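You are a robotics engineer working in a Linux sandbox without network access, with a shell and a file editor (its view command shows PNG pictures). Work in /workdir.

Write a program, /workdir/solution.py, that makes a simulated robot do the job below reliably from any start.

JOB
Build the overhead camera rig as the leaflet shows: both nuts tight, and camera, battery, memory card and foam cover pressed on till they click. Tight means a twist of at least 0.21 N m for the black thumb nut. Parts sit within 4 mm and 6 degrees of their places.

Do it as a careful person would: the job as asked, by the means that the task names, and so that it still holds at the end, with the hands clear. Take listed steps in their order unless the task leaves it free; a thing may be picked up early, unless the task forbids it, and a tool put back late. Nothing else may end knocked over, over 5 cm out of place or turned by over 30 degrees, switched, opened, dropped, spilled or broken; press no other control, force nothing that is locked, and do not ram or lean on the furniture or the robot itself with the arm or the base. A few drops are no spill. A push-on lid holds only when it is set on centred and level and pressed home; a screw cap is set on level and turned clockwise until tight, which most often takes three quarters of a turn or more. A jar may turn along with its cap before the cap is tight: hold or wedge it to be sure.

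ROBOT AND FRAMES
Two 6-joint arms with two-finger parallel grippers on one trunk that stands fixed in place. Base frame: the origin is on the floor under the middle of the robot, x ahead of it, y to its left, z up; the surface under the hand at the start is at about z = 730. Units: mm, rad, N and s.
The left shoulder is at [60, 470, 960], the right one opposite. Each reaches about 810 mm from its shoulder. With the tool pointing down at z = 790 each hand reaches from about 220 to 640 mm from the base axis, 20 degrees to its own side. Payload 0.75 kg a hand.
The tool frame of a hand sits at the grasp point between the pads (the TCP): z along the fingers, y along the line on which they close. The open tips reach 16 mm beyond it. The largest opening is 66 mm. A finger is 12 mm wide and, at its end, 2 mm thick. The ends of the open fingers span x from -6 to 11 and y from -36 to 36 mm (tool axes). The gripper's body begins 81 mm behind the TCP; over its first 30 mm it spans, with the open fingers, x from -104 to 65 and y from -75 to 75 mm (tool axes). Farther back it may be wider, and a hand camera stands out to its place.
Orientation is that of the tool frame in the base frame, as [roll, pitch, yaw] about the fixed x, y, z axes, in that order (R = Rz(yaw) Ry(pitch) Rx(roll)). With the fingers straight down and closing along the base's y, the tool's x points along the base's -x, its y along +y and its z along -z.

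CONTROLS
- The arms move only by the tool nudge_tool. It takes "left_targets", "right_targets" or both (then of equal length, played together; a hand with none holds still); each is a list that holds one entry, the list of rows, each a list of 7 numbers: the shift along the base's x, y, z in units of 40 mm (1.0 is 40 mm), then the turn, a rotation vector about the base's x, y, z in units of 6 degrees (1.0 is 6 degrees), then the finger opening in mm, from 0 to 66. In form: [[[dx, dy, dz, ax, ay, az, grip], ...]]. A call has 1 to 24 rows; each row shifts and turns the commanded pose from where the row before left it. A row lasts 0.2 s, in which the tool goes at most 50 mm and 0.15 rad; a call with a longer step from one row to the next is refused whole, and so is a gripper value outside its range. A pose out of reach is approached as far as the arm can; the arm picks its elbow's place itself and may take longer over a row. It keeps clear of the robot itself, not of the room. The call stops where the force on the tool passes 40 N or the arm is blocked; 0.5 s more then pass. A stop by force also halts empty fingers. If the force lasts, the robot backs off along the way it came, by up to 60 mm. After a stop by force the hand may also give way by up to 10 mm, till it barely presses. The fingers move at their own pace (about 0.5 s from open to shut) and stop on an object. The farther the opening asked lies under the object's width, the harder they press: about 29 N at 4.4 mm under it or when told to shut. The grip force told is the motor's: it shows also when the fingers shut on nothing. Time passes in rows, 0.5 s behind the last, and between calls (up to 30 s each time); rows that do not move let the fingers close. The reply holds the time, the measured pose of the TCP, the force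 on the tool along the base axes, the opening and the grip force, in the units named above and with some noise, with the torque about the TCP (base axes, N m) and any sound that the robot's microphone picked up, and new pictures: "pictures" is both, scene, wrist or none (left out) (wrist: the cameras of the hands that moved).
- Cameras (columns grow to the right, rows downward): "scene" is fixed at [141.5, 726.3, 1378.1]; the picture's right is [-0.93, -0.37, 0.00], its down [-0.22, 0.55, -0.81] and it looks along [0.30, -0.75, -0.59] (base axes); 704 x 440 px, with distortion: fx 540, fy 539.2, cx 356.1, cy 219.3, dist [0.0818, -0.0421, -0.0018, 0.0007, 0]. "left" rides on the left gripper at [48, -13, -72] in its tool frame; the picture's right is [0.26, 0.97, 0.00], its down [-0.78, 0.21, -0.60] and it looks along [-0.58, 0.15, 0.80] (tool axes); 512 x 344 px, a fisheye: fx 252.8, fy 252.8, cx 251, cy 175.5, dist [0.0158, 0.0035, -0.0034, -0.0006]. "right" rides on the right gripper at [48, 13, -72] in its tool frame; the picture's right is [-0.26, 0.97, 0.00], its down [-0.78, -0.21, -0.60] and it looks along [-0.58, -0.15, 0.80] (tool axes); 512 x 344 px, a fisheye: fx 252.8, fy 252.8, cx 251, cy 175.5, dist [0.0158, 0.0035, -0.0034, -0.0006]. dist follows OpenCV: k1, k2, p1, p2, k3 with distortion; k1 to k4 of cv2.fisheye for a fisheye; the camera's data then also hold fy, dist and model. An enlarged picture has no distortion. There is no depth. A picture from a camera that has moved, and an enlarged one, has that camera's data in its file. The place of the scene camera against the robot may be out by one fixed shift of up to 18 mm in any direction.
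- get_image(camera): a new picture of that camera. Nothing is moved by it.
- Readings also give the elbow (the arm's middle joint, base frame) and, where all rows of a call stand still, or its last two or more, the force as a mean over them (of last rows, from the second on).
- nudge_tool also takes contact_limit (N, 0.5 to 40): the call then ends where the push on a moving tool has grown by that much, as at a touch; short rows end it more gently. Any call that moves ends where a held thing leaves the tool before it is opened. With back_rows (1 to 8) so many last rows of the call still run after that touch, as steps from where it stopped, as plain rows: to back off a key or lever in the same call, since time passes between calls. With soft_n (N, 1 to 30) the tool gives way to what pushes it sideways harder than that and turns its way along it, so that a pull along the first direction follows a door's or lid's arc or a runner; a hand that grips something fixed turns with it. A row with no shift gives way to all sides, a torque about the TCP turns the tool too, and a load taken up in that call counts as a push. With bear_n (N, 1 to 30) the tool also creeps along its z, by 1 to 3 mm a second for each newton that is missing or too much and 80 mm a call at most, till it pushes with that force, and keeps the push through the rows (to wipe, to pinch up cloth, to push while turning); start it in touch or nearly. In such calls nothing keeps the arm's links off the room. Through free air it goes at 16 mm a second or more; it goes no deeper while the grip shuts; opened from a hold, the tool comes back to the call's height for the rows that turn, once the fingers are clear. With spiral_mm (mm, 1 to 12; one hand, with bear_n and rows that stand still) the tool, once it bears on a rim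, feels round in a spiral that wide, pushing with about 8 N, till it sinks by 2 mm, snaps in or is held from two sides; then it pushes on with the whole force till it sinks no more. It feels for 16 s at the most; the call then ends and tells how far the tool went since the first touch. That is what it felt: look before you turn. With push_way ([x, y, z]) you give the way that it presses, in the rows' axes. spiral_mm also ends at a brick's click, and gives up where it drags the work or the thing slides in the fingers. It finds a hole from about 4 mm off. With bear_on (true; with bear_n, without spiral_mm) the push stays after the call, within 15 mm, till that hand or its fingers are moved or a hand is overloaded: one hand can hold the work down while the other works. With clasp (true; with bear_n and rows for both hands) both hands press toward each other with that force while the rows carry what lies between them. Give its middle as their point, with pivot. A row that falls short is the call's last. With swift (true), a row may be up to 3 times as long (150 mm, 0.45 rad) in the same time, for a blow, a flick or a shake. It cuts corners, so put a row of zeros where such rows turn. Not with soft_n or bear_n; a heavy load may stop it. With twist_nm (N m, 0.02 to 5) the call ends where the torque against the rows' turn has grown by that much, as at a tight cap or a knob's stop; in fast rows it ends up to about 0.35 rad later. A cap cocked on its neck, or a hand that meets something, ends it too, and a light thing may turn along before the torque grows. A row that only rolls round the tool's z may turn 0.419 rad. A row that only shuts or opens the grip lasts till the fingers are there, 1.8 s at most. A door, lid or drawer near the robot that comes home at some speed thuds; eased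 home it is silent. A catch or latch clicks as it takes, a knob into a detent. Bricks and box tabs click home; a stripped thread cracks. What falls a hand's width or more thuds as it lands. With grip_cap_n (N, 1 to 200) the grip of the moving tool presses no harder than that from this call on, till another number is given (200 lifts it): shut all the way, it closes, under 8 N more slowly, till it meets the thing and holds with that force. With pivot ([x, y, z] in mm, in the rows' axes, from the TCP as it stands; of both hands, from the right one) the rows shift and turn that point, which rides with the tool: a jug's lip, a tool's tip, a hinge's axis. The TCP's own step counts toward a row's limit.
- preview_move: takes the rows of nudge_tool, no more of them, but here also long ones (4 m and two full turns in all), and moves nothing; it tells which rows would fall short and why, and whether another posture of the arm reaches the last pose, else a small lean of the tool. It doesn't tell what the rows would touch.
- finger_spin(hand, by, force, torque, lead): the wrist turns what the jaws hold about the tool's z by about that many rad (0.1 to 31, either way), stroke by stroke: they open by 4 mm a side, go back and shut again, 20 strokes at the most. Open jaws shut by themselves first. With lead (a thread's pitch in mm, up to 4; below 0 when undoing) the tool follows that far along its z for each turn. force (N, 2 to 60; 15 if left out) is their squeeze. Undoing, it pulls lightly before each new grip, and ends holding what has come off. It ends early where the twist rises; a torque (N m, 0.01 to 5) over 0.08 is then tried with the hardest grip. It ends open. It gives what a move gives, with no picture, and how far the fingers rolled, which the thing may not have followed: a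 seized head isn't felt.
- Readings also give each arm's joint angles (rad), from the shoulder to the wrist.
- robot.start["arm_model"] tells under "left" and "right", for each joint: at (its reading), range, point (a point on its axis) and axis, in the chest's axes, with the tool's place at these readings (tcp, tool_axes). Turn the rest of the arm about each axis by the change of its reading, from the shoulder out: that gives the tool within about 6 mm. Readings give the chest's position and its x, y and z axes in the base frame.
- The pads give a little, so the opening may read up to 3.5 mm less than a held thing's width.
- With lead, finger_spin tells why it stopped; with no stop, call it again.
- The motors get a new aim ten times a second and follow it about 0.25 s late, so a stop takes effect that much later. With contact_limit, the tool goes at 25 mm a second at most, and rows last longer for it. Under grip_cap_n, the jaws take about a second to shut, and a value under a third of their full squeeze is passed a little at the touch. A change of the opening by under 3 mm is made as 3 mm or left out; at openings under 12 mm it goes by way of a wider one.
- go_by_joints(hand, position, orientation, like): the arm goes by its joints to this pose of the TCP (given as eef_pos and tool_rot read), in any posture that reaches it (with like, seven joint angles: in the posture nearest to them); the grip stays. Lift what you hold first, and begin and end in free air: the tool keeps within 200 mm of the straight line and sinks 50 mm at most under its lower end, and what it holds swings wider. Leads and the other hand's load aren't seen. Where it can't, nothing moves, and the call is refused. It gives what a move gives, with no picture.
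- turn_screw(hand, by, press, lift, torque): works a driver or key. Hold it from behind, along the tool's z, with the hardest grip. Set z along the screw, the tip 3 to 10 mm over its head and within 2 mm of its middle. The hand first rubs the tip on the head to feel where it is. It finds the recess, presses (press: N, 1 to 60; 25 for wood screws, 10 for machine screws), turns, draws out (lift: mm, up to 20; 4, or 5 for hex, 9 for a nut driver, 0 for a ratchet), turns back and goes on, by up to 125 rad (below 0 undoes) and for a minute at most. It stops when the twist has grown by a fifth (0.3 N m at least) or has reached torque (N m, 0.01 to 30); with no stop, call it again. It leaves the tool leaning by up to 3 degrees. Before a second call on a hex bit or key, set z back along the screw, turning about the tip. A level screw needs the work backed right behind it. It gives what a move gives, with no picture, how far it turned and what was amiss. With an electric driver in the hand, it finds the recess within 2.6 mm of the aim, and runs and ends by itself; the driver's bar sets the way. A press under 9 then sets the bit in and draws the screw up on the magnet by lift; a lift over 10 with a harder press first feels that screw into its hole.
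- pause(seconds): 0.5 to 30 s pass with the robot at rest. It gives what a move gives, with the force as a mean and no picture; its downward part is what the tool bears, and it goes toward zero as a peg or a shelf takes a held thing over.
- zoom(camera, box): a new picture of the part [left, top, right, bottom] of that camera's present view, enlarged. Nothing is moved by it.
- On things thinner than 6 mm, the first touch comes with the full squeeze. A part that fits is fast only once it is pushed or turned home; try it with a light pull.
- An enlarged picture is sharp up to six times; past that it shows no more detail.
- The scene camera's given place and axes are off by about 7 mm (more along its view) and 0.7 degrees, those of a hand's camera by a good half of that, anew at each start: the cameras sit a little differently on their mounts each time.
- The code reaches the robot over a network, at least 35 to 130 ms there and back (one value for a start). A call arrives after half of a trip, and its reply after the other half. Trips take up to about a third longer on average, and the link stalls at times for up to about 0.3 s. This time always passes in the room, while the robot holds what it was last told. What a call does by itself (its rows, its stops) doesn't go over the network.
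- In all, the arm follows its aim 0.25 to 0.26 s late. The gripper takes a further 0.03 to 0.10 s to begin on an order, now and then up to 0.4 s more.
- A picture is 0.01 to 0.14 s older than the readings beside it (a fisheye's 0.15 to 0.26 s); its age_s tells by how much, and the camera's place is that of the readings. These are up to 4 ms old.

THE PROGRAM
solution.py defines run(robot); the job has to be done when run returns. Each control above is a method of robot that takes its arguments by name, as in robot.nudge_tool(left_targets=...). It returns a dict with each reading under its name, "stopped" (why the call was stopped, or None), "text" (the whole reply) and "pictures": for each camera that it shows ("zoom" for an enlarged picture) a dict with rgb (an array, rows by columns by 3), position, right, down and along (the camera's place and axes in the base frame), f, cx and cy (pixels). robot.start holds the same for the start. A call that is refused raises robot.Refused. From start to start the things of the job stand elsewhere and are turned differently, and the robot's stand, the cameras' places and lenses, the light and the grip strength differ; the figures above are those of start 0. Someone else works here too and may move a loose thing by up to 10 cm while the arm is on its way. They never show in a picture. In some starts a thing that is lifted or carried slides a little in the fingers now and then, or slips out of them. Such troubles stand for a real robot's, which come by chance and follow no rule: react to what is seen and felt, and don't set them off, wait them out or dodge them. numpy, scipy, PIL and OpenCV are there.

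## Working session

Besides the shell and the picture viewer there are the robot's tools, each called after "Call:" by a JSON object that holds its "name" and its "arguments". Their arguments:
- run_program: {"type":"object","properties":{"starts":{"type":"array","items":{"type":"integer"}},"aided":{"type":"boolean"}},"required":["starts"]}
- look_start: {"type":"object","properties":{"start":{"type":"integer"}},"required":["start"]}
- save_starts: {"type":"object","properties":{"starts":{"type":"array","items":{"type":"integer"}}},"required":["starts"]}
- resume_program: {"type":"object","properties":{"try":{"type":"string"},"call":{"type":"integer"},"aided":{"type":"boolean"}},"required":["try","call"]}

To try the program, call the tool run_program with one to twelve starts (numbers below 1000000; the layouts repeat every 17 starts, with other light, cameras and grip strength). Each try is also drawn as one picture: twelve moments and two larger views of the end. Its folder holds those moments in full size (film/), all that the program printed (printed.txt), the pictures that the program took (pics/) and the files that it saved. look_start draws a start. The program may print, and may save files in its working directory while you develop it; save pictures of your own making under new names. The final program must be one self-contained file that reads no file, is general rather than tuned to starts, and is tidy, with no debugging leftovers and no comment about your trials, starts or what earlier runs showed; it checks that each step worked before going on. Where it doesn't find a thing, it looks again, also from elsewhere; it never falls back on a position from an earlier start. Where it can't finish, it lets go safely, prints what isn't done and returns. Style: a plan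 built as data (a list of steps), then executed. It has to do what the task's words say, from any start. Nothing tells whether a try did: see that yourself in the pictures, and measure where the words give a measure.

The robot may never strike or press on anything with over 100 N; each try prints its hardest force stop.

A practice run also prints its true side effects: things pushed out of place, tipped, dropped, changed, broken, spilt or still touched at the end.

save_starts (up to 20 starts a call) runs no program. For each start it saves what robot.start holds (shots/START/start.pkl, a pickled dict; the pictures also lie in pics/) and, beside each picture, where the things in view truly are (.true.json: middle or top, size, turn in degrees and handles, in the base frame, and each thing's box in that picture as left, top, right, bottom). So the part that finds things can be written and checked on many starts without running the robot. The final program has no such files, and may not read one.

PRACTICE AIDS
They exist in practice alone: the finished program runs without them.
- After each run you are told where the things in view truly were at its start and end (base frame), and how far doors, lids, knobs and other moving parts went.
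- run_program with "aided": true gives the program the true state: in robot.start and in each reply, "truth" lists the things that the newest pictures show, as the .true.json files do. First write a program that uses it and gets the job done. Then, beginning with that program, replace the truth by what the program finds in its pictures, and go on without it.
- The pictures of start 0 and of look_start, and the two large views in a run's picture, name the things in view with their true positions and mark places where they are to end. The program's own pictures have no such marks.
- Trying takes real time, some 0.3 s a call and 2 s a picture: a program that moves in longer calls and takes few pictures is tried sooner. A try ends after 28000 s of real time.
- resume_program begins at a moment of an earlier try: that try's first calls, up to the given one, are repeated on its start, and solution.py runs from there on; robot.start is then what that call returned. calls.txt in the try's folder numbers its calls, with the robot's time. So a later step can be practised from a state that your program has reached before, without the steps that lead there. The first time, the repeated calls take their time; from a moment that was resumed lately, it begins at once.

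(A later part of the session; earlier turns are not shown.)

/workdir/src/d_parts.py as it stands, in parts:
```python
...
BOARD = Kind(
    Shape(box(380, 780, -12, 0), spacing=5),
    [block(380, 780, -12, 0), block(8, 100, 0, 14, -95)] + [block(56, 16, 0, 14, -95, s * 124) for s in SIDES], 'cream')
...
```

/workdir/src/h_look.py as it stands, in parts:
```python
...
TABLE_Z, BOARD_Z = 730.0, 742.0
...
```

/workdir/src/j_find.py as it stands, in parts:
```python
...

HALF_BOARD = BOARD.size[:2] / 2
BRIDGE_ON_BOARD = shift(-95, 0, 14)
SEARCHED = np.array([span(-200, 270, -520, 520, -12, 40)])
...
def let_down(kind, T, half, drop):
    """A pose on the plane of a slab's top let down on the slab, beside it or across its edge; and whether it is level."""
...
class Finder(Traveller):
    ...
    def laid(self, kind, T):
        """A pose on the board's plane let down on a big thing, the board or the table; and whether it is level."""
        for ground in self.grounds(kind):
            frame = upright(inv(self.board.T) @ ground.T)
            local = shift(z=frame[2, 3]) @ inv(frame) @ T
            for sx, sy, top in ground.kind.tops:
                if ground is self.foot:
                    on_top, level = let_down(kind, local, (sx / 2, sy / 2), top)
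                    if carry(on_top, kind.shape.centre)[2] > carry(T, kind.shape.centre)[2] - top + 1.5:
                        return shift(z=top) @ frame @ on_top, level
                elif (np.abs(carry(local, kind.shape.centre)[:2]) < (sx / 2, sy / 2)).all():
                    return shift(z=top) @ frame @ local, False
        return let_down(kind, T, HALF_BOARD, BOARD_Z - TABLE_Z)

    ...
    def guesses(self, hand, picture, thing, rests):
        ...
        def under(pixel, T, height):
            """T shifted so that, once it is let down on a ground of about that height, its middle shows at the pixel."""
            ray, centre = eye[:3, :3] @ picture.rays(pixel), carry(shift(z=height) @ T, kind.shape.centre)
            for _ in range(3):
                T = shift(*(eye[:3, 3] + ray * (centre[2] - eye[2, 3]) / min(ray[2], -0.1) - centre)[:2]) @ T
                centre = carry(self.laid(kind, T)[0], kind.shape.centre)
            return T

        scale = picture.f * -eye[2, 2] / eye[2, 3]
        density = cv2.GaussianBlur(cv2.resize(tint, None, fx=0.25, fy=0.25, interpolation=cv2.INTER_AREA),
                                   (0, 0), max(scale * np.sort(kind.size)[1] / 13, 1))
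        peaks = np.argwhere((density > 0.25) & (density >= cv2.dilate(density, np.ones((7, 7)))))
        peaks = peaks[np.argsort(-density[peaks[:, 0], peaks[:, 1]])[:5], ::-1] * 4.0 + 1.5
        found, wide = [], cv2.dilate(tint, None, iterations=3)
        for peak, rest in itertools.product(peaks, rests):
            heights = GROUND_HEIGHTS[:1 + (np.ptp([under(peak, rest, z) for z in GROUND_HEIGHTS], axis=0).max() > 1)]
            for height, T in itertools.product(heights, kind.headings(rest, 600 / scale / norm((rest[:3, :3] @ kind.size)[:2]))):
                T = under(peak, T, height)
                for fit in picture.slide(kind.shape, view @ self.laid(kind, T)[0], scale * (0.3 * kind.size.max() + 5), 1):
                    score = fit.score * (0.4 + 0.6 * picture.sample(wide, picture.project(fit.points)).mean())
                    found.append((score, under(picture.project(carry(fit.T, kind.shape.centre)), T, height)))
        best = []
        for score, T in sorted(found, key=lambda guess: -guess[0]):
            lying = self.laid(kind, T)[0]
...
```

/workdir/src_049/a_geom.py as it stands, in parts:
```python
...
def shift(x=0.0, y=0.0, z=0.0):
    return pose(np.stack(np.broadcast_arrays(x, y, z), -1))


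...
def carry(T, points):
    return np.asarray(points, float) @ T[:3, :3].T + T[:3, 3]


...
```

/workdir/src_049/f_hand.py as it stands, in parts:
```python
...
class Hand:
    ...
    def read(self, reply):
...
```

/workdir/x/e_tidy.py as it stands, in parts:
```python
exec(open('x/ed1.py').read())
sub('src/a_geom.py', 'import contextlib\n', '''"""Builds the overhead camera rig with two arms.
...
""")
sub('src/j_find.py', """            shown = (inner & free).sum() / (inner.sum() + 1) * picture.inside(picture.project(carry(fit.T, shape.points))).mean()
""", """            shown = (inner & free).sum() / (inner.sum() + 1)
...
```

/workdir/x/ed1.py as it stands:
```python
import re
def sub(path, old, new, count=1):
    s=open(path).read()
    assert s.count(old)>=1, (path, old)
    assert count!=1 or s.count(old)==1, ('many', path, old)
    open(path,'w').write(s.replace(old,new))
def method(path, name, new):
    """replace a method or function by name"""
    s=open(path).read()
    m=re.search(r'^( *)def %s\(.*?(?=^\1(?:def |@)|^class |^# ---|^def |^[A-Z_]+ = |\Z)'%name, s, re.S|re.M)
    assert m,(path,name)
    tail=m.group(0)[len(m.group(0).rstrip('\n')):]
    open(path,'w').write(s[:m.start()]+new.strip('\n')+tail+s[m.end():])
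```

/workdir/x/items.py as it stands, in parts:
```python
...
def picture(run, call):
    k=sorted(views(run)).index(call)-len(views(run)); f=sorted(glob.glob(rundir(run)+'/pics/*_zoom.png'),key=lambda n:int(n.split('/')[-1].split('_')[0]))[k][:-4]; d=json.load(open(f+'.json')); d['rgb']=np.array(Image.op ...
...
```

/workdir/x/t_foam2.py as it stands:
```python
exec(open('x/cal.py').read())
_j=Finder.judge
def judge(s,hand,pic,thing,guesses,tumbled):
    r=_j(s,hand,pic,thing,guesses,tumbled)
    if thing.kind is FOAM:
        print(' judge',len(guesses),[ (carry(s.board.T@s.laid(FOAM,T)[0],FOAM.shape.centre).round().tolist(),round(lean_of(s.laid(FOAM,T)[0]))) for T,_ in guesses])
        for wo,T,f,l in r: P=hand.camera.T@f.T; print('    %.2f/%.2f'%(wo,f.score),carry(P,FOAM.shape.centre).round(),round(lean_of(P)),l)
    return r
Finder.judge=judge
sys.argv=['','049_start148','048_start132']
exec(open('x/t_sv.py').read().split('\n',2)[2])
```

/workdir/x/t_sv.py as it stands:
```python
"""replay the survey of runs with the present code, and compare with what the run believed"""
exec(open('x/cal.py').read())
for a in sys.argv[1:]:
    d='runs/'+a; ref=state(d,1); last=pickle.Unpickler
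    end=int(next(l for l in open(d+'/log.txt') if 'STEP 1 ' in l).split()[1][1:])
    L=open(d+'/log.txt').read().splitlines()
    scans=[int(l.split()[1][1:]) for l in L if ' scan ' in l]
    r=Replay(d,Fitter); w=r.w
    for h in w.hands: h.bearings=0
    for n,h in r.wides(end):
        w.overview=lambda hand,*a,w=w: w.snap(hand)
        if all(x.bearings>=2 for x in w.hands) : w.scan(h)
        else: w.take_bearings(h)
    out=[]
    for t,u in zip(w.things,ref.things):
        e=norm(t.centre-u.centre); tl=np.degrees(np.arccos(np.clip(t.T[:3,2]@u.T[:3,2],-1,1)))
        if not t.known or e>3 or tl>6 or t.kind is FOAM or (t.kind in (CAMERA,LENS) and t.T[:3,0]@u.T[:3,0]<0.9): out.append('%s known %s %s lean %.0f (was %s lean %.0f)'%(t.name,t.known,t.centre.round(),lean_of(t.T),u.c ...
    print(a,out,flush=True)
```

```bash
cd /workdir && cp src_049/j_find.py src/j_find.py && cat > x/e_53.py <<'EOF'
exec(open('x/ed1.py').read())
sub('src/j_find.py', '''        """A pose on the board's plane let down on a big thing, the board or the table; and whether it is level."""
''', '''        """A pose on the board's plane let down on a big thing, the board or the table; and whether it is level.
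        One that is given on the table's plane stays there."""
        if carry(T, kind.shape.corners)[:, 2].min() < -BOARD_HEIGHT / 2:
            return T, False
''')
sub('src/j_find.py', "let_down(kind, T, HALF_BOARD, BOARD_Z - TABLE_Z)", "let_down(kind, T, HALF_BOARD, BOARD_HEIGHT)")
sub('src/j_find.py', "HALF_BOARD = BOARD.size[:2] / 2\n", "HALF_BOARD, BOARD_HEIGHT = BOARD.size[:2] / 2, BOARD.size[2]\n")
sub('src/j_find.py', '''        scale = picture.f * -eye[2, 2] / eye[2, 3]
''', '''        def hugs_board(T):
            return 0.25 < (np.abs(carry(T, kind.shape.centre)[:2]) - HALF_BOARD).max() / kind.size.max() < 0.8

        scale = picture.f * -eye[2, 2] / eye[2, 3]
''')
sub('src/j_find.py', '''        for peak, rest in itertools.product(peaks, rests):
''', '''        beside = [(peak, rest) for peak in peaks for rest in shift(z=-BOARD_HEIGHT) @ rests if hugs_board(under(peak, rest))]
        for peak, rest in [*itertools.product(peaks, rests), *beside]:
''')
EOF
./py x/e_53.py && ./py build.py && ./py x/t_foam2.py | cut -c1-330
```

```text
 judge 6 [([333.0, 276.0, 759.0], 90), ([335.0, 275.0, 759.0], 90), ([341.0, 286.0, 759.0], 90), ([343.0, 287.0, 759.0], 90), ([337.0, 276.0, 761.0], 0), ([337.0, 276.0, 761.0], 180)]
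 judge 6 [([450.0, -430.0, 748.0], 0), ([451.0, -432.0, 747.0], 90), ([449.0, -427.0, 748.0], 180), ([448.0, -422.0, 759.0], 90), ([454.0, -438.0, 747.0], 90), ([450.0, -432.0, 752.0], 112)]
    0.90/0.83 [ 451. -431.  749.] 6 False
    0.70/0.68 [ 452. -432.  747.] 83 False
    0.64/0.59 [ 453. -436.  746.] 90 False
    0.63/0.55 [ 451. -431.  753.] 112 False
    0.63/0.63 [ 447. -423.  755.] 82 False
    0.60/0.56 [ 450. -429.  747.] 180 False
 judge 2 [([450.0, -430.0, 748.0], 0), ([450.0, -430.0, 747.0], 180)]
    0.90/0.77 [ 451. -431.  749.] 0 False
    0.63/0.56 [ 451. -431.  742.] 174 False
049_start148 ['foam cover known True [ 452. -432.  748.] lean 0 (was [ 450. -428.  753.] lean 67)']
 judge 0 []
 judge 4 [([351.0, -477.0, 755.0], 86), ([351.0, -471.0, 746.0], 90), ([356.0, -477.0, 755.0], 86), ([349.0, -469.0, 746.0], 90)]
 judge 0 []
 judge 6 [([338.0, -484.0, 748.0], 0), ([338.0, -485.0, 746.0], 90), ([337.0, -480.0, 753.0], 91), ([337.0, -480.0, 753.0], 67), ([338.0, -488.0, 746.0], 90), ([338.0, -485.0, 746.0], 90)]
    0.88/0.78 [ 337. -481.  752.] 3 False
    0.72/0.63 [ 337. -487.  745.] 96 False
    0.68/0.66 [ 337. -480.  753.] 61 False
    0.59/0.64 [ 339. -477.  754.] 93 False
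    0.55/0.59 [ 339. -484.  746.] 93 False
    0.52/0.56 [ 336. -484.  745.] 94 False
 judge 4 [([338.0, -484.0, 748.0], 0), ([338.0, -488.0, 746.0], 90), ([337.0, -480.0, 753.0], 67), ([338.0, -484.0, 747.0], 180)]
    0.84/0.81 [ 337. -480.  750.] 2 False
    0.54/0.61 [ 337. -482.  752.] 176 False
    0.50/0.62 [ 337. -481.  753.] 64 False
    0.46/0.52 [ 337. -486.  749.] 95 False
048_start132 ['foam cover known True [ 338. -483.  747.] lean 2 (was [ 338. -480.  753.] lean 14)']
```

```bash
cd /workdir && (timeout 570 ./py x/t_sv.py 049_start141 049_start142 049_start143 049_start144 049_start145 049_start146 046_start119 046_start120 046_start121 > /tmp/a.txt 2>&1 & timeout 570 ./py x/t_sv.py 049_start147 049_start149 049_start150 049_start151 049_start152 046_start122 046_start123 048_start124 > /tmp/b.txt 2>&1; wait; cat /tmp/a.txt /tmp/b.txt | sed "s/'foam cover known True \[[^]]*\] lean 0 (was \[[^]]*\] lean 0)'//" | cut -c1-400); grep "judge light panel\|scan" runs/049_start142/log.txt | head -14 | cut -c1-150
```

```text
049_start141 []
049_start142 []
049_start143 []
049_start144 [, 'nut known True [ 501. -434.  738.] lean 0 (was [ 500. -431.  742.] lean 3)']
049_start145 []
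049_start146 []
046_start119 []
046_start120 []
046_start121 ['board known True [561. -55. 736.] lean 0 (was [558. -49. 736.] lean 0)', 'bridge known True [466. -56. 769.] lean 0 (was [463. -51. 769.] lean 0)', 'foot known True [616. -54. 770.] lean 0 (was [613. -47. 769.] lean 0)', 'camera known True [ 546. -426.  763.] lean 0 (was [ 546. -420.  763.] lean 0)', 'light panel known True [586. 191. 767.] lean 0 (was [582. 197. 767.] lean 0)', 'li
049_start147 ['foam cover known True [ 381. -437.  746.] lean 90 (was [ 381. -437.  746.] lean 90)']
049_start149 ['foam cover known True [ 339. -483.  748.] lean 1 (was [ 340. -482.  744.] lean 53)']
049_start150 []
049_start151 []
049_start152 []
046_start122 ['board known True [464. -76. 736.] lean 0 (was [462. -64. 736.] lean 0)', 'light panel known True [486. 157. 767.] lean 0 (was [490. 278. 767.] lean 0)', 'light panel known True [492. 276. 767.] lean 0 (was [484. 159. 767.] lean 0)', ]
046_start123 ['sleeve known True [352. 193. 760.] lean 0 (was [334. 260. 760.] lean 0)', 'sleeve known True [335. 259. 760.] lean 0 (was [351. 194. 760.] lean 0)', ]
048_start124 []
  26.8 #19   scan left missing ['camera', 'light panel', 'light panel', 'lens', 'sleeve', 'foam cover', 'nut', 'nut']
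  33.7 #25   scan right missing ['light panel', 'light panel', 'lens', 'sleeve']
  42.8 #27     judge light panel wide 0.76/0.69 0.66/0.61 0.63/0.61 0.27/0.40 [511. 204. 767.]
  42.8 #28     judge light panel close 0.80/0.72 [511. 204. 766.]
  42.8 #28     judge light panel wide 0.64/0.61 0.41/0.42 0.37/0.42 0.27/0.38 [433. 406. 759.]
  42.8 #29     judge light panel close 0.62/0.69 [432. 403. 762.]
  42.8 #30   scan left missing ['lens']
  49.2 #33   scan right missing []
  53.7 #35   scan left missing []
  56.6 #37   scan right missing []
 345.9 #287   scan left missing ['light panel']
 352.4 #289     judge light panel wide 0.92/0.89 0.92/0.89 0.78/0.93L 0.72/0.89L [436. 321. 771.]
 352.4 #290     judge light panel close 0.83/0.73 0.78/0.77 0.74/0.73 0.72/0.84L [436. 321. 771.]
 352.4 #290   scan left missing []
```

```bash
cd /workdir && ls && wc -l src/*.py solution.py && cat opt.json && cat build.py && grep -n '.\{129,\}' src/*.py; ./py x/unused.py; ls runs | tail -15
```

```text
build.py
clean_049.py
dev.py
montage.py
opt.json
pics
py
runs
shots
solution.py
src
src_046
src_048
src_049
start0
v
x
zm.py
    94 src/a_geom.py
   138 src/b_mesh.py
   255 src/c_pic.py
   195 src/d_parts.py
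   122 src/e_belief.py
   260 src/f_hand.py
   104 src/g_cell.py
   100 src/h_look.py
   160 src/i_route.py
   254 src/j_find.py
   221 src/k_plan.py
   261 src/m_skill.py
   332 src/n_fit.py
    27 src/y_steps.py
    28 src/z_run.py
  2551 solution.py
  5102 total
{"until": 21}
"""./py build.py [extra files...]: solution.py = src/*.py + extras"""
import glob,sys
open('solution.py','w').write(''.join(open(f).read() for f in sorted(glob.glob('src/*.py')))+''.join('\n\n'+open(f).read() for f in sys.argv[1:]))
compile(open('solution.py').read(),'solution.py','exec')
once: ['run']
attr never read: set()
048_start133
048_start134
048_start135
049_start141
049_start142
049_start143
049_start144
049_start145
049_start146
049_start147
049_start148
049_start149
049_start150
049_start151
049_start152
```

```bash
cd /workdir && cat src/d_parts.py src/y_steps.py src/z_run.py
```

```text
# ---------------------------------------------------------------- the kit
# Each part has its origin in the middle of its underside and stands as it does in the finished rig.

TILTS = np.arange(-180, 180, 7.5)
TOWARD_TIP = np.array([0.23, 0, 1])
# Where the fingers meet a part, the heading along which they close (or from end to end), its width there,
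# how poor a grip that is, how far the TCP stays behind that point, and the angles from which the hand may come.
Grip = namedtuple('Grip', 'point across width cost behind tilts', defaults=(0.0, 0.0, TILTS))
ENDS = None
# The cost of a grip that only serves to get a tumbled part off the board.
MAKESHIFT = 4.0


class Kind:
    """A part's outline, the blocks that bound it, its colour, how it may be gripped, how many turns about its upright
    axis leave it alike, the turns by which it may have tumbled, other poses in which it looks much the same,
    where it has a red tab, lines that run across its stripes, the radius of a collar on its underside, the flat tops
    that other things may fall on, its weight in N, the height of the props that it lies on, and how far it gives in a grip."""

    def __init__(self, shape, blocks, colour, grips=(), turns=1, tumbles=(), twins=(), tab=None, stripes=(), collar=0,
                 tops=(), weight=0.2, props=0, give=0):
        self.shape, self.blocks, self.colour, self.tops = shape, np.array(blocks), colour, tops
        self.twins, self.tab, self.stripes, self.collar, self.weight, self.give = twins, tab, stripes, collar, weight, give
        self.size = shape.high - shape.low
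        self.rests = [shift(*-carry(T, shape.centre)[:2], props * (k == 0) - carry(T, shape.corners)[:, 2].min()) @ T
                      for k, T in enumerate((SAME, *tumbles))]
        self.alike = turn('z', np.arange(turns) * 360 / turns)
        self.round = turns > 4
        self.rock = np.minimum(60 / np.roll(np.maximum(self.size, np.roll(self.size, 1)), 1), 1.5)
        sizes = [np.abs(rest[:3, :3] @ self.size) for rest in self.rests]
        self.steady = [rest for rest, size in zip(self.rests, sizes) if size[2] < 2.6 * size[:2].min()]
        self.stands = self.steady[0] is self.rests[0]
        grasps = [(shift(*grip.point) @ (turn('x', 90) if grip.across is ENDS else turn('z', grip.across - 90))
                   @ turn('z', flip) @ turn('y', -tilt) @ DOWN @ shift(*-grip.behind * TOWARD_TIP), grip.width, grip.cost)
                  for grip in grips for flip in ((0, 180) if turns == 1 or grip.across is ENDS else (0,))
                  for tilt in grip.tilts]
        self.grasps, self.widths, self.costs = (np.array([g[i] for g in grasps]) for i in range(3))

    def headings(self, rest, step):
        """A rest turned about the vertical in steps of about so many degrees, as far as the turns differ."""
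        period = 360 / len(self.alike) if abs(rest[2, 2]) > 0.9 else 360
        return turn('z', np.linspace(0, period, int(np.ceil(period / step)), endpoint=False)) @ rest

    def standoff(self, grasps, width):
        """For each grasp, how far back the fingertips are clear of the part even if the hand is off to one side."""
        tips = np.array([span(-5, 10, -width / 2, width / 2, 0, 16)])
        near = [clearance(spread_blocks(grasps @ shift(z=-back), tips), self.blocks) < 6 for back in (36, 46, 56)]
        return 36 + 10 * np.sum(near, 0)


def mark(sx, sy, z, y=0.0):
    """The outline of a flat rectangle on a level face."""
    return stack((sx, sy, z + 0.02), (sx - 0.02, sy - 0.02, z + 0.02), y=y)


def ring(r, z, y=0.0, n=32):
    """The outline of a flat circle on a level face."""
    return lathe((r, z + 0.02), (r - 0.01, z + 0.02), y=y, n=n)


def makeshift(across, width, *points, behind=11):
    return [Grip(point, across, width, MAKESHIFT, behind, TILTS[::2]) for point in points]


def by_edges(across, width, *points):
    """Grips with the very fingertips on the edges of a thin part that lies flat."""
    return [Grip(point, across, width, MAKESHIFT + abs(lean) / 10, 15.3 + abs(lean) / 10, np.arange(-180, 180, 90) + lean)
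            for point in points for lean in (0, 7.5, -7.5, 15, -15, 25, -25)]


SIDES = (1, -1)
ON_FACE, ON_BACK, ON_SIDE, ON_FLANK, ON_HEAD = turn('y', 90), turn('y', -90), turn('x', 90), turn('x', -90), turn('x', 180)
POST_Y, POST_LENGTH, PLATE = 150, 190, 10

BOARD = Kind(
    Shape(box(380, 780, -12, 0), spacing=5),
    [block(380, 780, -12, 0), block(8, 100, 0, 14, -95)] + [block(56, 16, 0, 14, -95, s * 124) for s in SIDES], 'cream')

FOOT = Kind(
    Shape(box(122.7, 343.2, 0, 10),
          *[stack((36, 36, 10), (36, 36, 55), (21, 21, 55), (21, 21, 10), y=s * POST_Y) for s in SIDES],
          lathe((45.75, 10.01), (42.75, 10.01), n=48), mark(30, 3, 10), mark(3, 30, 10), spacing=1.5),
    [block(124, 344, 0, 10)] + [block(36, 36, 10, 55, y=s * POST_Y) for s in SIDES], 'dark',
    [Grip((0, POST_Y, 42), across, 36) for across in (0, 90, 180, 270)], turns=2, tops=[(124, 344, PLATE)])

POST = Kind(
    Shape(stack((0, 0, 0), (16, 16, 0), (20, 20, 3), (20, 20, 187), (16, 16, 190), (0, 0, 190)),
          lathe((3.8, 190), (3.8, 205), (1.05, 214), (0, 214), n=16)),
    [block(20, 20, 0, 190), block(8, 8, 190, 214)], 'pale',
    [Grip((0, 0, z), 90, 20, abs(z - 120) / 100) for z in (60, 90, 120, 145, 170)] + [Grip((0, 0, 110), 90, 20, 1.5, 9)]
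    + makeshift(90, 20, *[(0, 0, z) for z in (30, 60, 90, 140, 170)]),
    turns=4, tumbles=[ON_SIDE], twins=[shift(z=POST_LENGTH) @ ON_HEAD], weight=1.3)

SLEEVE = Kind(
    Shape(stack((30, 30, 0), (30, 30, 36), (21.4, 21.4, 36), (21.4, 21.4, 0), (30, 30, 0))),
    [block(30, 30, 0, 36)], 'red',
    [Grip((0, 0, z), 90, 30, cost) for z, cost in ((20, 0), (25, 0.2))] + [Grip((0, 0, 20), 90, 30, 1.5, 5)]
    + makeshift(90, 30, (0, 0, 18), behind=17) + makeshift(ENDS, 36, (13, 0, 18), behind=4),
    turns=4, tumbles=[ON_SIDE])

PANEL = Kind(
    Shape(stack((30, 30, 0), (30, 30, 50), (21.35, 21.35, 50), (21.35, 21.35, 0), (30, 30, 0)),
          box(22.85, 58, 0, 50, x=26.4), *[box(8.9, 3.75, 0, 50, x=42.3, y=s * 27.1) for s in SIDES],
          *[box(4.05, 4, 3, 50, x=44.7, y=s * 23.25) for s in SIDES], box(8.9, 50.5, 0, 3, x=42.3), rough=0.3),
    [block(30, 30, 0, 50), block(23, 58, 0, 50, x=26.4)] + [block(9, 7.5, 0, 50, x=42.3, y=s * 25.2) for s in SIDES], 'dark',
    [Grip((26, 0, z), 90, 58, 0.6) for z in (30, 38)] + [Grip((-3, 0, z), 90, 30, 0.3) for z in (30, 38)]
    + makeshift(ENDS, 50, (26, 0, 25), (26, 15, 25), (26, -15, 25))
    + makeshift(90, 58, (26, 0, 25)) + makeshift(90, 30, (-3, 0, 25)),
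    tumbles=[ON_FACE, ON_BACK, ON_SIDE, ON_FLANK, ON_HEAD], weight=1.1)

DIFFUSER = Kind(
    Shape(stack((0, 0, 0), (1.2, 40, 0), (4, 48, 4), (4, 48, 60), (1.2, 40, 64), (0, 0, 64))),
    [block(4, 48, 0, 64)], 'pale',
    [Grip((0, y, z), 0, 4, abs(y) / 30) for y in (-14, 0, 14) for z in (30, 45, 58)]
    + by_edges(90, 48, (0, 0, 14), (0, 0, 32), (0, 0, 50)),
    turns=2, tumbles=[ON_FACE, ON_SIDE])

MIC_Y = -95
BRIDGE = Kind(
    Shape(box(71.8, 79.1, 0, 7.9), ring(23.6, 7.9), *[box(35.75, 128.4, 0, 7.9, y=s * 103.8) for s in SIDES],
          *[box(53.7, 4, 7.9, 11.5, x=7.65, y=s * 31.5) for s in SIDES], box(5, 59, 7.9, 11.5, x=32),
          lathe((13.5, 7.9), (13.5, 26), (10.4, 26), (10.4, 7.9), y=MIC_Y),
          *[ring(4.95, 7.9, s * POST_Y, 16) for s in SIDES]),
    [span(-36, -24, -39.5, 39.5, 0, 8), span(24, 36, -39.5, 39.5, 0, 11), block(20, 20, 8, 26, y=MIC_Y)]
    + [block(*size, y=s * y) for size, y in (((36, 129, 0, 8), 103.5), ((48, 17, 0, 8), 31), ((48, 4, 8, 11), 31.5))
       for s in SIDES],
    'blue', [Grip((-29.3, -2, 4), 0, 13.5, cost, behind) for behind, cost in ((4, 0), (8, 0.3), (11, 0.8), (14, 3))],
    tumbles=[SAME], tops=[(72, 79, 10), (36, 336, 8)], weight=3.2, props=14)

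NUT = Kind(
    Shape(lathe((4.3, 0), (8.2, 0), (8.2, 4.9), (13.3, 4.9), (14.7, 5.6), (14.7, 15), (13.55, 16), (4.3, 16), (4.3, 0)),
          rough=0.4),
    [block(15, 15, 0, 5), block(27, 27, 5, 16)], 'dark',
    [Grip((0, 0, 10.5), 90, 29, cost, behind) for behind, cost in ((2, 0), (5, 0.1), (8, 0.3), (10.5, 0.8))]
    + [Grip((0, 0, 7.5), 90, 29, 2, 11)],
    turns=24, tumbles=[ON_HEAD, ON_SIDE], twins=[shift(z=16) @ ON_HEAD], collar=8.2)

LENS = Kind(
    Shape(box(55.1, 55.1, 46.4, 54.2), lathe((0, 0), (18.2, 0), (20.1, 3.7), (20.1, 46.4)), box(12, 15.5, 46.3, 54.2, x=-33.6),
          lathe((16.85, 54.2), (16.85, 59.7), (15.15, 62), (0, 62)), ring(11.95, 62), rough=0.35),
    [block(37, 37, 0, 46), block(56, 56, 46, 54), block(31, 31, 54, 62), block(12, 16, 46, 54, x=-34)], 'dark',
    [Grip((0, 0, 50.3), 90, 55, cost, behind) for behind, cost in ((12, 0), (15, 0.3))]
    + [Grip((0, s * 17, 50.3), 0, 55, 1.2, 13) for s in SIDES]
    + [Grip((0, 0, 24), across, 40, 1) for across in range(0, 180, 30)],
    tumbles=[ON_FACE, ON_SIDE, ON_FLANK, ON_HEAD], twins=turn('z', (90, 180, 270)), tab=(-34.5, 0, 51), weight=2.2)

CARD_Y, BATTERY_Y = 36, -28.2
CAMERA = Kind(
    Shape(box(55.7, 96, 0, 42), mark(31.8, 5.5, 42, y=CARD_Y), mark(37.85, 19.75, 42, y=BATTERY_Y),
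          mark(44.4, 40.3, 42, y=7.2), lathe((17.99, -0.02), (18, -0.02))),
    [block(56, 96, 0, 42)], 'grey',
    [Grip((0, y, z), 0, 56, abs(y) / 30 + (z - 22) / 30, 10) for y in (-16, 0, 16) for z in (22, 30)]
    + makeshift(ENDS, 42, (8, 0, 21), (-8, 0, 21)) + makeshift(0, 56, (0, 30, 21), (0, -30, 21)),
    tumbles=[ON_FACE, ON_BACK, ON_HEAD], twins=[turn('z', 180), *shift(z=42) @ ON_HEAD @ turn('z', (0, 180))],
    tab=(-26.9, 0, 8), weight=2.5)

CARD = Kind(
    Shape(box(29.9, 3.8, 0, 38)), [block(30, 4, 0, 38)], 'yellow',
    [Grip((0, 0, z), 90, 4, cost) for z, cost in ((30, 0), (34, 0.2), (38, 0.5))]
    + by_edges(0, 30, (0, 0, 10), (0, 0, 28)) + by_edges(ENDS, 38, (0, 0, 19)),
    turns=2, tumbles=[ON_SIDE, ON_FACE], twins=[shift(z=38) @ ON_HEAD], stripes=[[(-11, 0, 4), (11, 0, 4)]])

BATTERY = Kind(
    Shape(box(35.9, 17.9, 0, 42)), [block(36, 18, 0, 42)], 'green',
    [Grip((0, 0, z), 90, 18, cost) for z, cost in ((32, 0), (37, 0.2), (41, 0.5))]
    + [Grip((0, 0, 30), across, width, 2, 10) for across, width in ((0, 36), (90, 18))] + makeshift(ENDS, 42, (0, 0, 21)),
    turns=2, tumbles=[ON_FACE, ON_SIDE], twins=[shift(z=42) @ ON_HEAD],
    stripes=[[(-13, s * 9, 6), (13, s * 9, 6)] for s in SIDES])

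MIC = Kind(
    Shape(lathe((0, 0), (7, 0), (9, 3), (9, 72.5), (7, 76), (0, 76))), [block(17, 17, 0, 76)], 'pale',
    [Grip((0, 0, z), 90, 18) for z in (48, 60)] + [Grip((0, 0, 48), 90, 18, 1.5, 10)]
    + makeshift(90, 18, (0, 0, 12), (0, 0, 66)),
    turns=24, tumbles=[ON_SIDE], twins=[shift(z=76) @ ON_HEAD], stripes=[[(0, 0, 55), (0, 0, 70)]])

FOAM = Kind(
    Shape(lathe((0, 28), (11, 28), (11, 0), (15, 0), (16.5, 3.1), (16.5, 28), (13, 35.1), (10.5, 36.4), (0, 37)), rough=0.4),
    [block(30, 30, 0, 36)], 'orange',
    [Grip((0, 0, z), 90, 33, cost) for z, cost in ((18, 0), (21, 0.4))] + [Grip((0, 0, 18), 90, 33, 1.5, 4)],
    turns=24, tumbles=[ON_SIDE, ON_HEAD], twins=[shift(z=36) @ ON_HEAD], give=5)

POST_RACK, DIFFUSER_RACK, TRAY = (
    Kind(Shape(box(sx, sy, 0, top)), [block(sx, sy, 0, top)], 'brown', turns=turns, tops=[(sx, sy, top)])
    for sx, sy, top, turns in ((60, 132, 28, 2), (66, 84, 24.5, 2), (56, 144, 18, 1)))

# The kit's racks, where they usually stand on the board, and what they hold.
RACKS = [('post rack', POST_RACK, shift(125, 290), [('post', POST, shift(0, s * 40, 5)) for s in SIDES]),
         ('diffuser rack', DIFFUSER_RACK, shift(-100, 325),
          [('diffuser', DIFFUSER, shift(0, s * 25, 4) @ turn('z', 90)) for s in SIDES]),
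         ('tray', TRAY, shift(125, -290), [('microphone', MIC, shift(0, 50, 4)), ('memory card', CARD, shift(0, 0, 6)),
                                           ('battery', BATTERY, shift(0, -50, 8))])]
LOOSE = [('bridge', BRIDGE), ('foot', FOOT), ('camera', CAMERA), ('light panel', PANEL), ('light panel', PANEL),
         ('lens', LENS), ('sleeve', SLEEVE), ('sleeve', SLEEVE), ('foam cover', FOAM), ('nut', NUT), ('nut', NUT)]


# ---------------------------------------------------------------- the plan

# A part, what it goes on and where it sits there, how far it slides in, how far off the axis it still finds its way,
# how it is made fast, how far above its seat it may stop sliding, and how far above its seat it is let go.
Step = namedtuple('Step', 'name kind bases place depth leeway finish catch short', defaults=('rest', 4.0, 0.0))

BOTH = (('left', 1), ('right', -1))
PLAN = [
    *[Step(side + ' post', POST, ['foot'], shift(0, s * POST_Y, 10), 45, 2) for side, s in BOTH],
    *[Step(side + ' sleeve', SLEEVE, [side + ' post'], shift(z=45), 169, 3, short=4) for side, s in BOTH],
    *[Step(side + ' light panel', PANEL, [side + ' post'], shift(z=81) @ turn('z', -90 * s), 133, 3, short=4)
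      for side, s in BOTH],
    *[Step(side + ' diffuser', DIFFUSER, [side + ' light panel'], shift(40.3, 0, 3), 47, 1.6, short=12)
      for side, s in BOTH],
    Step('bridge', BRIDGE, ['left post', 'right post'], SAME, 24, 3),
    *[step for side, s in BOTH for step in (
        Step(side + ' nut', NUT, [side + ' post'], shift(z=POST_LENGTH + 8 + THREAD), 16 - THREAD, 2),
        Step('tightening of the %s nut' % side, NUT, [side + ' post'], shift(z=POST_LENGTH + 8), 16, 2, 'screw'))],
    Step('lens', LENS, ['bridge'], shift(z=-38), 50, 2, short=7),
    Step('camera', CAMERA, ['lens'], shift(z=55), 8, 1.6, 'click', 5.5),
    Step('memory card', CARD, ['camera'], shift(0, CARD_Y, 26), 16, 1, 'click', 11),
    Step('battery', BATTERY, ['camera'], shift(0, BATTERY_Y, 21), 21, 1, 'click', 17),
    Step('microphone', MIC, ['bridge'], shift(0, MIC_Y, 8), 18, 2),
    Step('foam cover', FOAM, ['microphone'], shift(z=50.5), 25.5, 2, 'click', 18),
]


ATTEMPTS = 12


def carry_out(rig, action, *arguments):
    """Do one step, and after a trouble try it again from a fresh look."""
    for attempt in range(ATTEMPTS):
        try:
            rig.recover(attempt)
            return action(*arguments)
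        except (Trouble, rig.robot.Refused) as trouble:
            print('trouble:', trouble)
    raise Lost('the trouble does not end')


def run(robot):
    rig = Fitter(robot)
    try:
        carry_out(rig, rig.survey)
        carry_out(rig, rig.draw_foot)
        for step in PLAN:
            carry_out(rig, rig.tighten if step.finish == 'screw' else rig.mount, step)
        print('The rig is built.')
    except Lost as reason:
        print('Stopped: %s. Not done: %s.' % (reason, ', '.join(step.name for step in PLAN if step.name not in rig.built)))
    with contextlib.suppress(Lost):
        carry_out(rig, rig.withdraw)
```

```bash
cd /workdir && cat src/k_plan.py
```

```text
# ---------------------------------------------------------------- choosing how to grip

FINGER_ROOM, GRIP_ERROR = 8.0, 3.0
REGRASP, DETOUR = 2.5, 50

# A hand that holds a thing by a grasp, firm or makeshift, and comes in from so far back. T is the thing's pose, turned
# to suit the grasp; q holds the postures at the stations, and before is the same hold where the thing was earlier.
Hold = namedtuple('Hold', 'cost hand grasp width back firm T q before', defaults=[None] * 8)
NO_HOLD = Hold(np.inf)


def cheapest(holds):
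    return min(holds, key=lambda hold: hold.cost, default=NO_HOLD)


def opening_for(width):
    return min(width + 2 * FINGER_ROOM, WIDEST)


def lift_for(thing):
    return 25.0 if thing.parent is None else thing.lift


def stations(tools, rise, back):
    """The tool's poses on the way up from a grasp, and last the one from which it comes in or to which it backs off."""
    heights = np.linspace(0, rise, int(rise / 30) + 2)
    return np.stack([shift(z=h) @ tools for h in heights] + [tools @ shift(z=-back / 2), tools @ shift(z=-back)], -3)


class Planner(Finder):
    """Chooses grasps that serve both where a thing lies and where it goes, with a regrasp between if need be."""

    def grasps(self, hand, thing, makeshifts=False):
        """The holds, not yet placed anywhere, that leave the thing itself clear of the gripper.
        After setbacks their costs are shaken, so that other ones get a turn."""
        kind, holds = thing.kind, []
        usable = (kind.costs < MAKESHIFT) | makeshifts
        for width in np.unique(kind.widths[usable]):
            k = np.flatnonzero((kind.widths == width) & usable)
            tool = np.concatenate([finger_blocks(width + 4), hand.body])
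            room = np.min([clearance(spread_blocks(kind.grasps[k] @ shift(z=-back), tool), kind.blocks)
                           for back in (0, 20, 40)], 0)
            k = k[room > 1]
            for cost, grasp, back in zip(kind.costs[k], kind.grasps[k], kind.standoff(kind.grasps[k], width)):
                extra = 0.8 * hand.hides(kind, inv(grasp), width) + self.chance.uniform(0, 0.5 * max(self.setbacks - 1, 0))
                holds.append(Hold(cost + extra, hand, grasp, width, back, cost < MAKESHIFT))
        return holds

    def reach(self, hand, tools, rise, back):
        """The postures along the stations of each tool pose, for either bend of the wrist, and their strain."""
        qs = hand.angles(stations(tools, rise, back)).swapaxes(-2, -3)
        cost = strain(qs)
        cost = 0.5 * (cost.max(-1) + cost[..., 0]) + hand.unease(qs[..., 0, :])
        cost[np.abs(qs - qs[..., :1, :]).max((-1, -2)) > 1.3] = np.inf
        lowest = (tools[..., 2, :3] @ hand.body.reshape(-1, 3).T).min(-1) + tools[..., 2, 3]
        cost[lowest < TABLE_Z + 4] = np.inf
        return cost, qs

    def placed(self, holds, thing, T, rise, graze=0):
        """Those of one hand's holds that work with the thing at the pose T, each at its best posture.
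        The fingers may graze other things by so many mm."""
        if not holds:
            return []
        hand, poses = holds[0].hand, T @ thing.kind.alike
        cost, qs = self.reach(hand, poses @ np.array([hold.grasp for hold in holds])[:, None], rise,
                              np.array([hold.back for hold in holds])[:, None])
        cost, qs = cost.reshape(len(holds), -1), qs.reshape(len(holds), -1, *qs.shape[-2:])
        widths, fixed = np.array([hold.width for hold in holds]), self.obstacles([thing])
        best, choice = np.full(len(holds), np.inf), np.zeros(len(holds), int)
        for trial in np.argsort(cost, 1).T[:20]:
            pending = np.flatnonzero(cost[np.arange(len(holds)), trial] < best - 0.1)
            for width in np.unique(widths[pending]):
                k = pending[widths[pending] == width]
                blocks = hand.blocks_at(qs[k, trial[k]], opening_for(width))
                room = np.minimum(clearance(blocks[:, :8], fixed), clearance(blocks[:, 8:], fixed) / 2 - 1 - graze)
                room = room.reshape(len(k), -1).min(1)
                tightness = np.where(room > 1, 3 / np.maximum(room, 1), 5 - 2 * room) - 3 / 14
                total = np.where(room > 1 - graze, cost[k, trial[k]] + tightness, np.inf)
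                choice[k] = np.where(total < best[k], trial[k], choice[k])
                best[k] = np.minimum(best[k], total)
        return [hold._replace(cost=hold.cost + best[i], T=poses[choice[i] // 2], q=qs[i, choice[i]], before=hold)
                for i, hold in enumerate(holds) if np.isfinite(best[i])]

    def swing(self, hold, thing):
        """The turns about its upright axis, in degrees, between which the hand can go with the thing."""
        hand, angles = hold.hand, np.arange(-90, 91, 6)
        qs = hand.angles(hold.T @ turn('z', angles) @ hold.grasp)[:, int(hold.q[0][4] < 0)]
        blocks, fixed = hand.blocks_at(qs, opening_for(hold.width)), self.obstacles([thing])
        free = (strain(qs) < 4) & (clearance(blocks[:, :8], fixed) > 1) & (clearance(blocks[:, 8:], fixed) > 10)
        free[1:] &= np.abs(np.diff(qs, axis=0)).max(1) < 0.3
        barred = angles[~free]
        return max(barred[barred > 0].min(initial=96) - 6, 0), min(barred[barred < 0].max(initial=-96) + 6, 0)

    def turning_hold(self, thing, seat, rise):
        """The best hold for screwing the thing down to its seat: one with long strokes, and as nearly from above as may be."""
        holds = [hold for hand in self.hands for hold in self.placed(self.grasps(hand, thing), thing, seat, rise)]
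        extras = [(120 / (np.ptp(self.swing(hold, thing)) + 1)) ** 2 + 2 * hold.grasp[2, 2] for hold in holds]
        return cheapest(hold._replace(cost=hold.cost + extra) for hold, extra in zip(holds, extras))

    def hopes(self, holds, thing, poses):
        """For each pose of the thing a lower bound of the cost of any of one hand's holds there."""
        if not holds:
            return np.full(len(poses), np.inf)
        alike = thing.kind.alike[::max(len(thing.kind.alike) // 8, 1)]
        tools = poses[:, None, None] @ alike[:, None] @ np.array([hold.grasp for hold in holds])
        return (strain(holds[0].hand.angles(tools)).min(-1) + [hold.cost for hold in holds]).min((1, 2))

    def spots(self, thing, rests):
        """Poses of the thing, in the given rests, on free parts of the board and of the foot's plate."""
        radius = max(norm((rest[:3, :3] @ thing.kind.size)[:2]) for rest in rests) / 2
        on_board = [self.board.T @ shift(x, y) for x in np.arange(-165 + radius, 150, 24) for y in np.arange(-324, 325, 36)]
        on_foot = [self.foot.T @ shift(x, y, PLATE) for x in (radius - 54, 0) for y in (-70, -35, 0, 35, 70)]
        places = np.array(on_board + on_foot)
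        pad = np.array([block(2 * radius + 10, 2 * radius + 10, 3, 60)])
        places = places[clearance(spread_blocks(places, pad), self.obstacles([thing])) > 0]
        return (places[:, None] @ np.concatenate([thing.kind.headings(rest, 30) for rest in rests])).reshape(-1, 4, 4)

    def meetings(self, thing, rests):
        """Poses in the air over the board, turned like the given rests, where one hand may pass the thing to the other."""
        x = self.board.T[0, 3]
        places = np.array([shift(x + dx, y, z) for dx in (-110, -50) for y in (-70, 0, 70) for z in (820, 900, 1000)])
        poses = (places[:, None] @ np.concatenate([thing.kind.headings(rest, 22.5) for rest in rests])).reshape(-1, 4, 4)
        return poses[clearance(spread_blocks(poses, thing.kind.blocks), self.obstacles([thing])) > 25]

    def pairs(self, gives, takes):
        """The cheapest pair of holds by which two hands can have the thing at once."""
        def blocks(hold):
            return hold.hand.blocks_at(hold.q[[0, -2, -1]], opening_for(hold.width))

        best = (NO_HOLD, NO_HOLD)
        if not gives or not takes:
            return best
        costs, bodies = np.array([take.cost for take in takes]), np.array([blocks(take) for take in takes])
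        tools = np.array([take.T @ take.grasp for take in takes])
        for give in sorted(gives, key=lambda hold: hold.cost):
            tool = give.T @ give.grasp
            apart = (norm(tools[:, :3, 3] - tool[:3, 3], 1) > 24) | (np.abs(tools[:, :3, 1] @ tool[:3, 1]) < 0.3)
            k = np.flatnonzero(apart & (give.cost + costs + 0.6 < best[0].cost + best[1].cost))
            room, body = np.full(len(k), FAR), blocks(give)
            for mine, theirs in ((0, 0), (0, 1), (1, 0), (0, 2), (2, 0)):
                room = np.minimum(room, clearance(bodies[k, theirs], body[mine]))
                k, room = k[room > 3], room[room > 3]
            total = costs[k] + 15 / room
            if len(k) and give.cost + total.min() < best[0].cost + best[1].cost:
                best = (give, takes[k[total.argmin()]]._replace(cost=total.min()))
        return best

    def regrasp(self, thing, firsts, lasts, bound, penalty):
        """The cheapest way, under the bound, from one of the first holds to one of the last:
        the hold that leaves the thing, the one that takes it again, and whether they meet in the air."""
        firsts, lasts = ({hand: sorted((h for h in holds if h.hand is hand), key=lambda hold: hold.cost)[:90]
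                          for hand in self.hands} for holds in (firsts, lasts))
        kind, best = thing.kind, (NO_HOLD, NO_HOLD, False)
        options = [(False, kind.rests[:1], 0), (True, kind.rests[:1], 2)] if kind.stands else [(True, kind.rests[:1], 0)]
        for in_air, rests, extra in options + [(True, kind.rests[1:], 6)] * (len(kind.rests) > 1):
            extra += penalty
            if extra + cheapest(sum(firsts.values(), [])).cost + cheapest(sum(lasts.values(), [])).cost > bound:
                continue
            poses = self.meetings(thing, rests) if in_air else self.spots(thing, rests)
            hope = {(i, hand): self.hopes(holds[hand], thing, poses)
                    for i, holds in enumerate((firsts, lasts)) for hand in self.hands}
            ways = [(hope[0, a][k] + hope[1, b][k] + extra, poses[k], a, b) for k in range(len(poses))
                    for a in self.hands for b in self.hands if a is not b or not in_air]
            ways.sort(key=lambda way: way[0] + 0.6 * self.chance.random())
            fruitful = 0
            for least, T, a, b in ways[:40 if in_air else 250]:
                if least < bound - 0.1 and fruitful < 6:
                    takes = self.placed(lasts[b], thing, T, 25)
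                    gives = self.placed(firsts[a], thing, T, 25) if takes else []
                    give, take = self.pairs(gives, takes) if in_air else (cheapest(gives), cheapest(takes))
                    fruitful += give.cost + take.cost < 5
                    if give.cost + take.cost + extra < bound:
                        bound, best = give.cost + take.cost + extra, (give, take, in_air)
        return bound, best

    def detour(self, thing, firsts, firm, lasts):
        """A regrasp to one of the firm holds, if possible to one from which a further regrasp leads to one of the last."""
        for _ in range(8):
            others = [hold._replace(cost=hold.cost + self.chance.uniform(0, 2) + max(hold.grasp[2, 2], 0)) for hold in firm]
            cost, (give, take, in_air) = self.regrasp(thing, firsts, others, np.inf, DETOUR)
            if not in_air or self.regrasp(thing, [take.before], lasts, DETOUR, 0)[0] < DETOUR:
                break
        return cost, (give, take, in_air)

    def plan(self, thing, seat, rise, penalty):
        """The cost of bringing the thing to the seat, and the next thing to do for it: 'pick', 'insert' or
        'set down' with a hold, or 'pass' with two. A hold that is already taken may be a little too deep.
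        Where one regrasp is not enough, it takes a detour, and failing that the thing is laid aside."""
        holder = thing.parent if thing.parent in self.hands else None
        grasps = {hand: self.grasps(hand, thing, self.setbacks > 0) for hand in self.hands}
        firm = [hold for hand in self.hands for hold in grasps[hand] if hold.firm]

        def serving(holds, *place):
            return [hold for hand in self.hands for hold in self.placed([h for h in holds if h.hand is hand], thing, *place)]

        if holder:
            firsts = [holder.hold._replace(cost=0.0, grasp=inv(thing.local))]
        else:
            firsts = serving(sum(grasps.values(), []), thing.T, lift_for(thing), min(self.setbacks, 4) * (thing.parent is None))
        spare = GRIP_ERROR if holder else 0
        direct = cheapest(serving([first for first in firsts if first.firm], shift(z=spare) @ seat, rise - spare))
        cost, give = direct.cost, NO_HOLD
        if cost > penalty + 1:
            lasts = serving(firm, seat, rise)
            if not firsts or not lasts:
                return np.inf, None, ()
            cost, (give, take, in_air) = self.regrasp(thing, firsts, lasts, cost, penalty)
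        if np.isinf(cost):
            cost, (give, take, in_air) = self.detour(thing, firsts, firm, lasts)
        if np.isinf(cost) and holder:
            return 2 * DETOUR, 'lay aside', [holder]
        if np.isinf(cost):
            anyhow = min(firsts, key=lambda hold: hold.cost + self.chance.uniform(0, 4))
            return 2 * DETOUR if self.setbacks > 2 else np.inf, 'pick', [anyhow]
        if not holder:
            return cost, 'pick', [(direct if give is NO_HOLD else give).before]
        if give is NO_HOLD:
            return cost, 'insert', [direct]
        return (cost, 'pass', [give, take]) if in_air else (cost, 'set down', [give])
```

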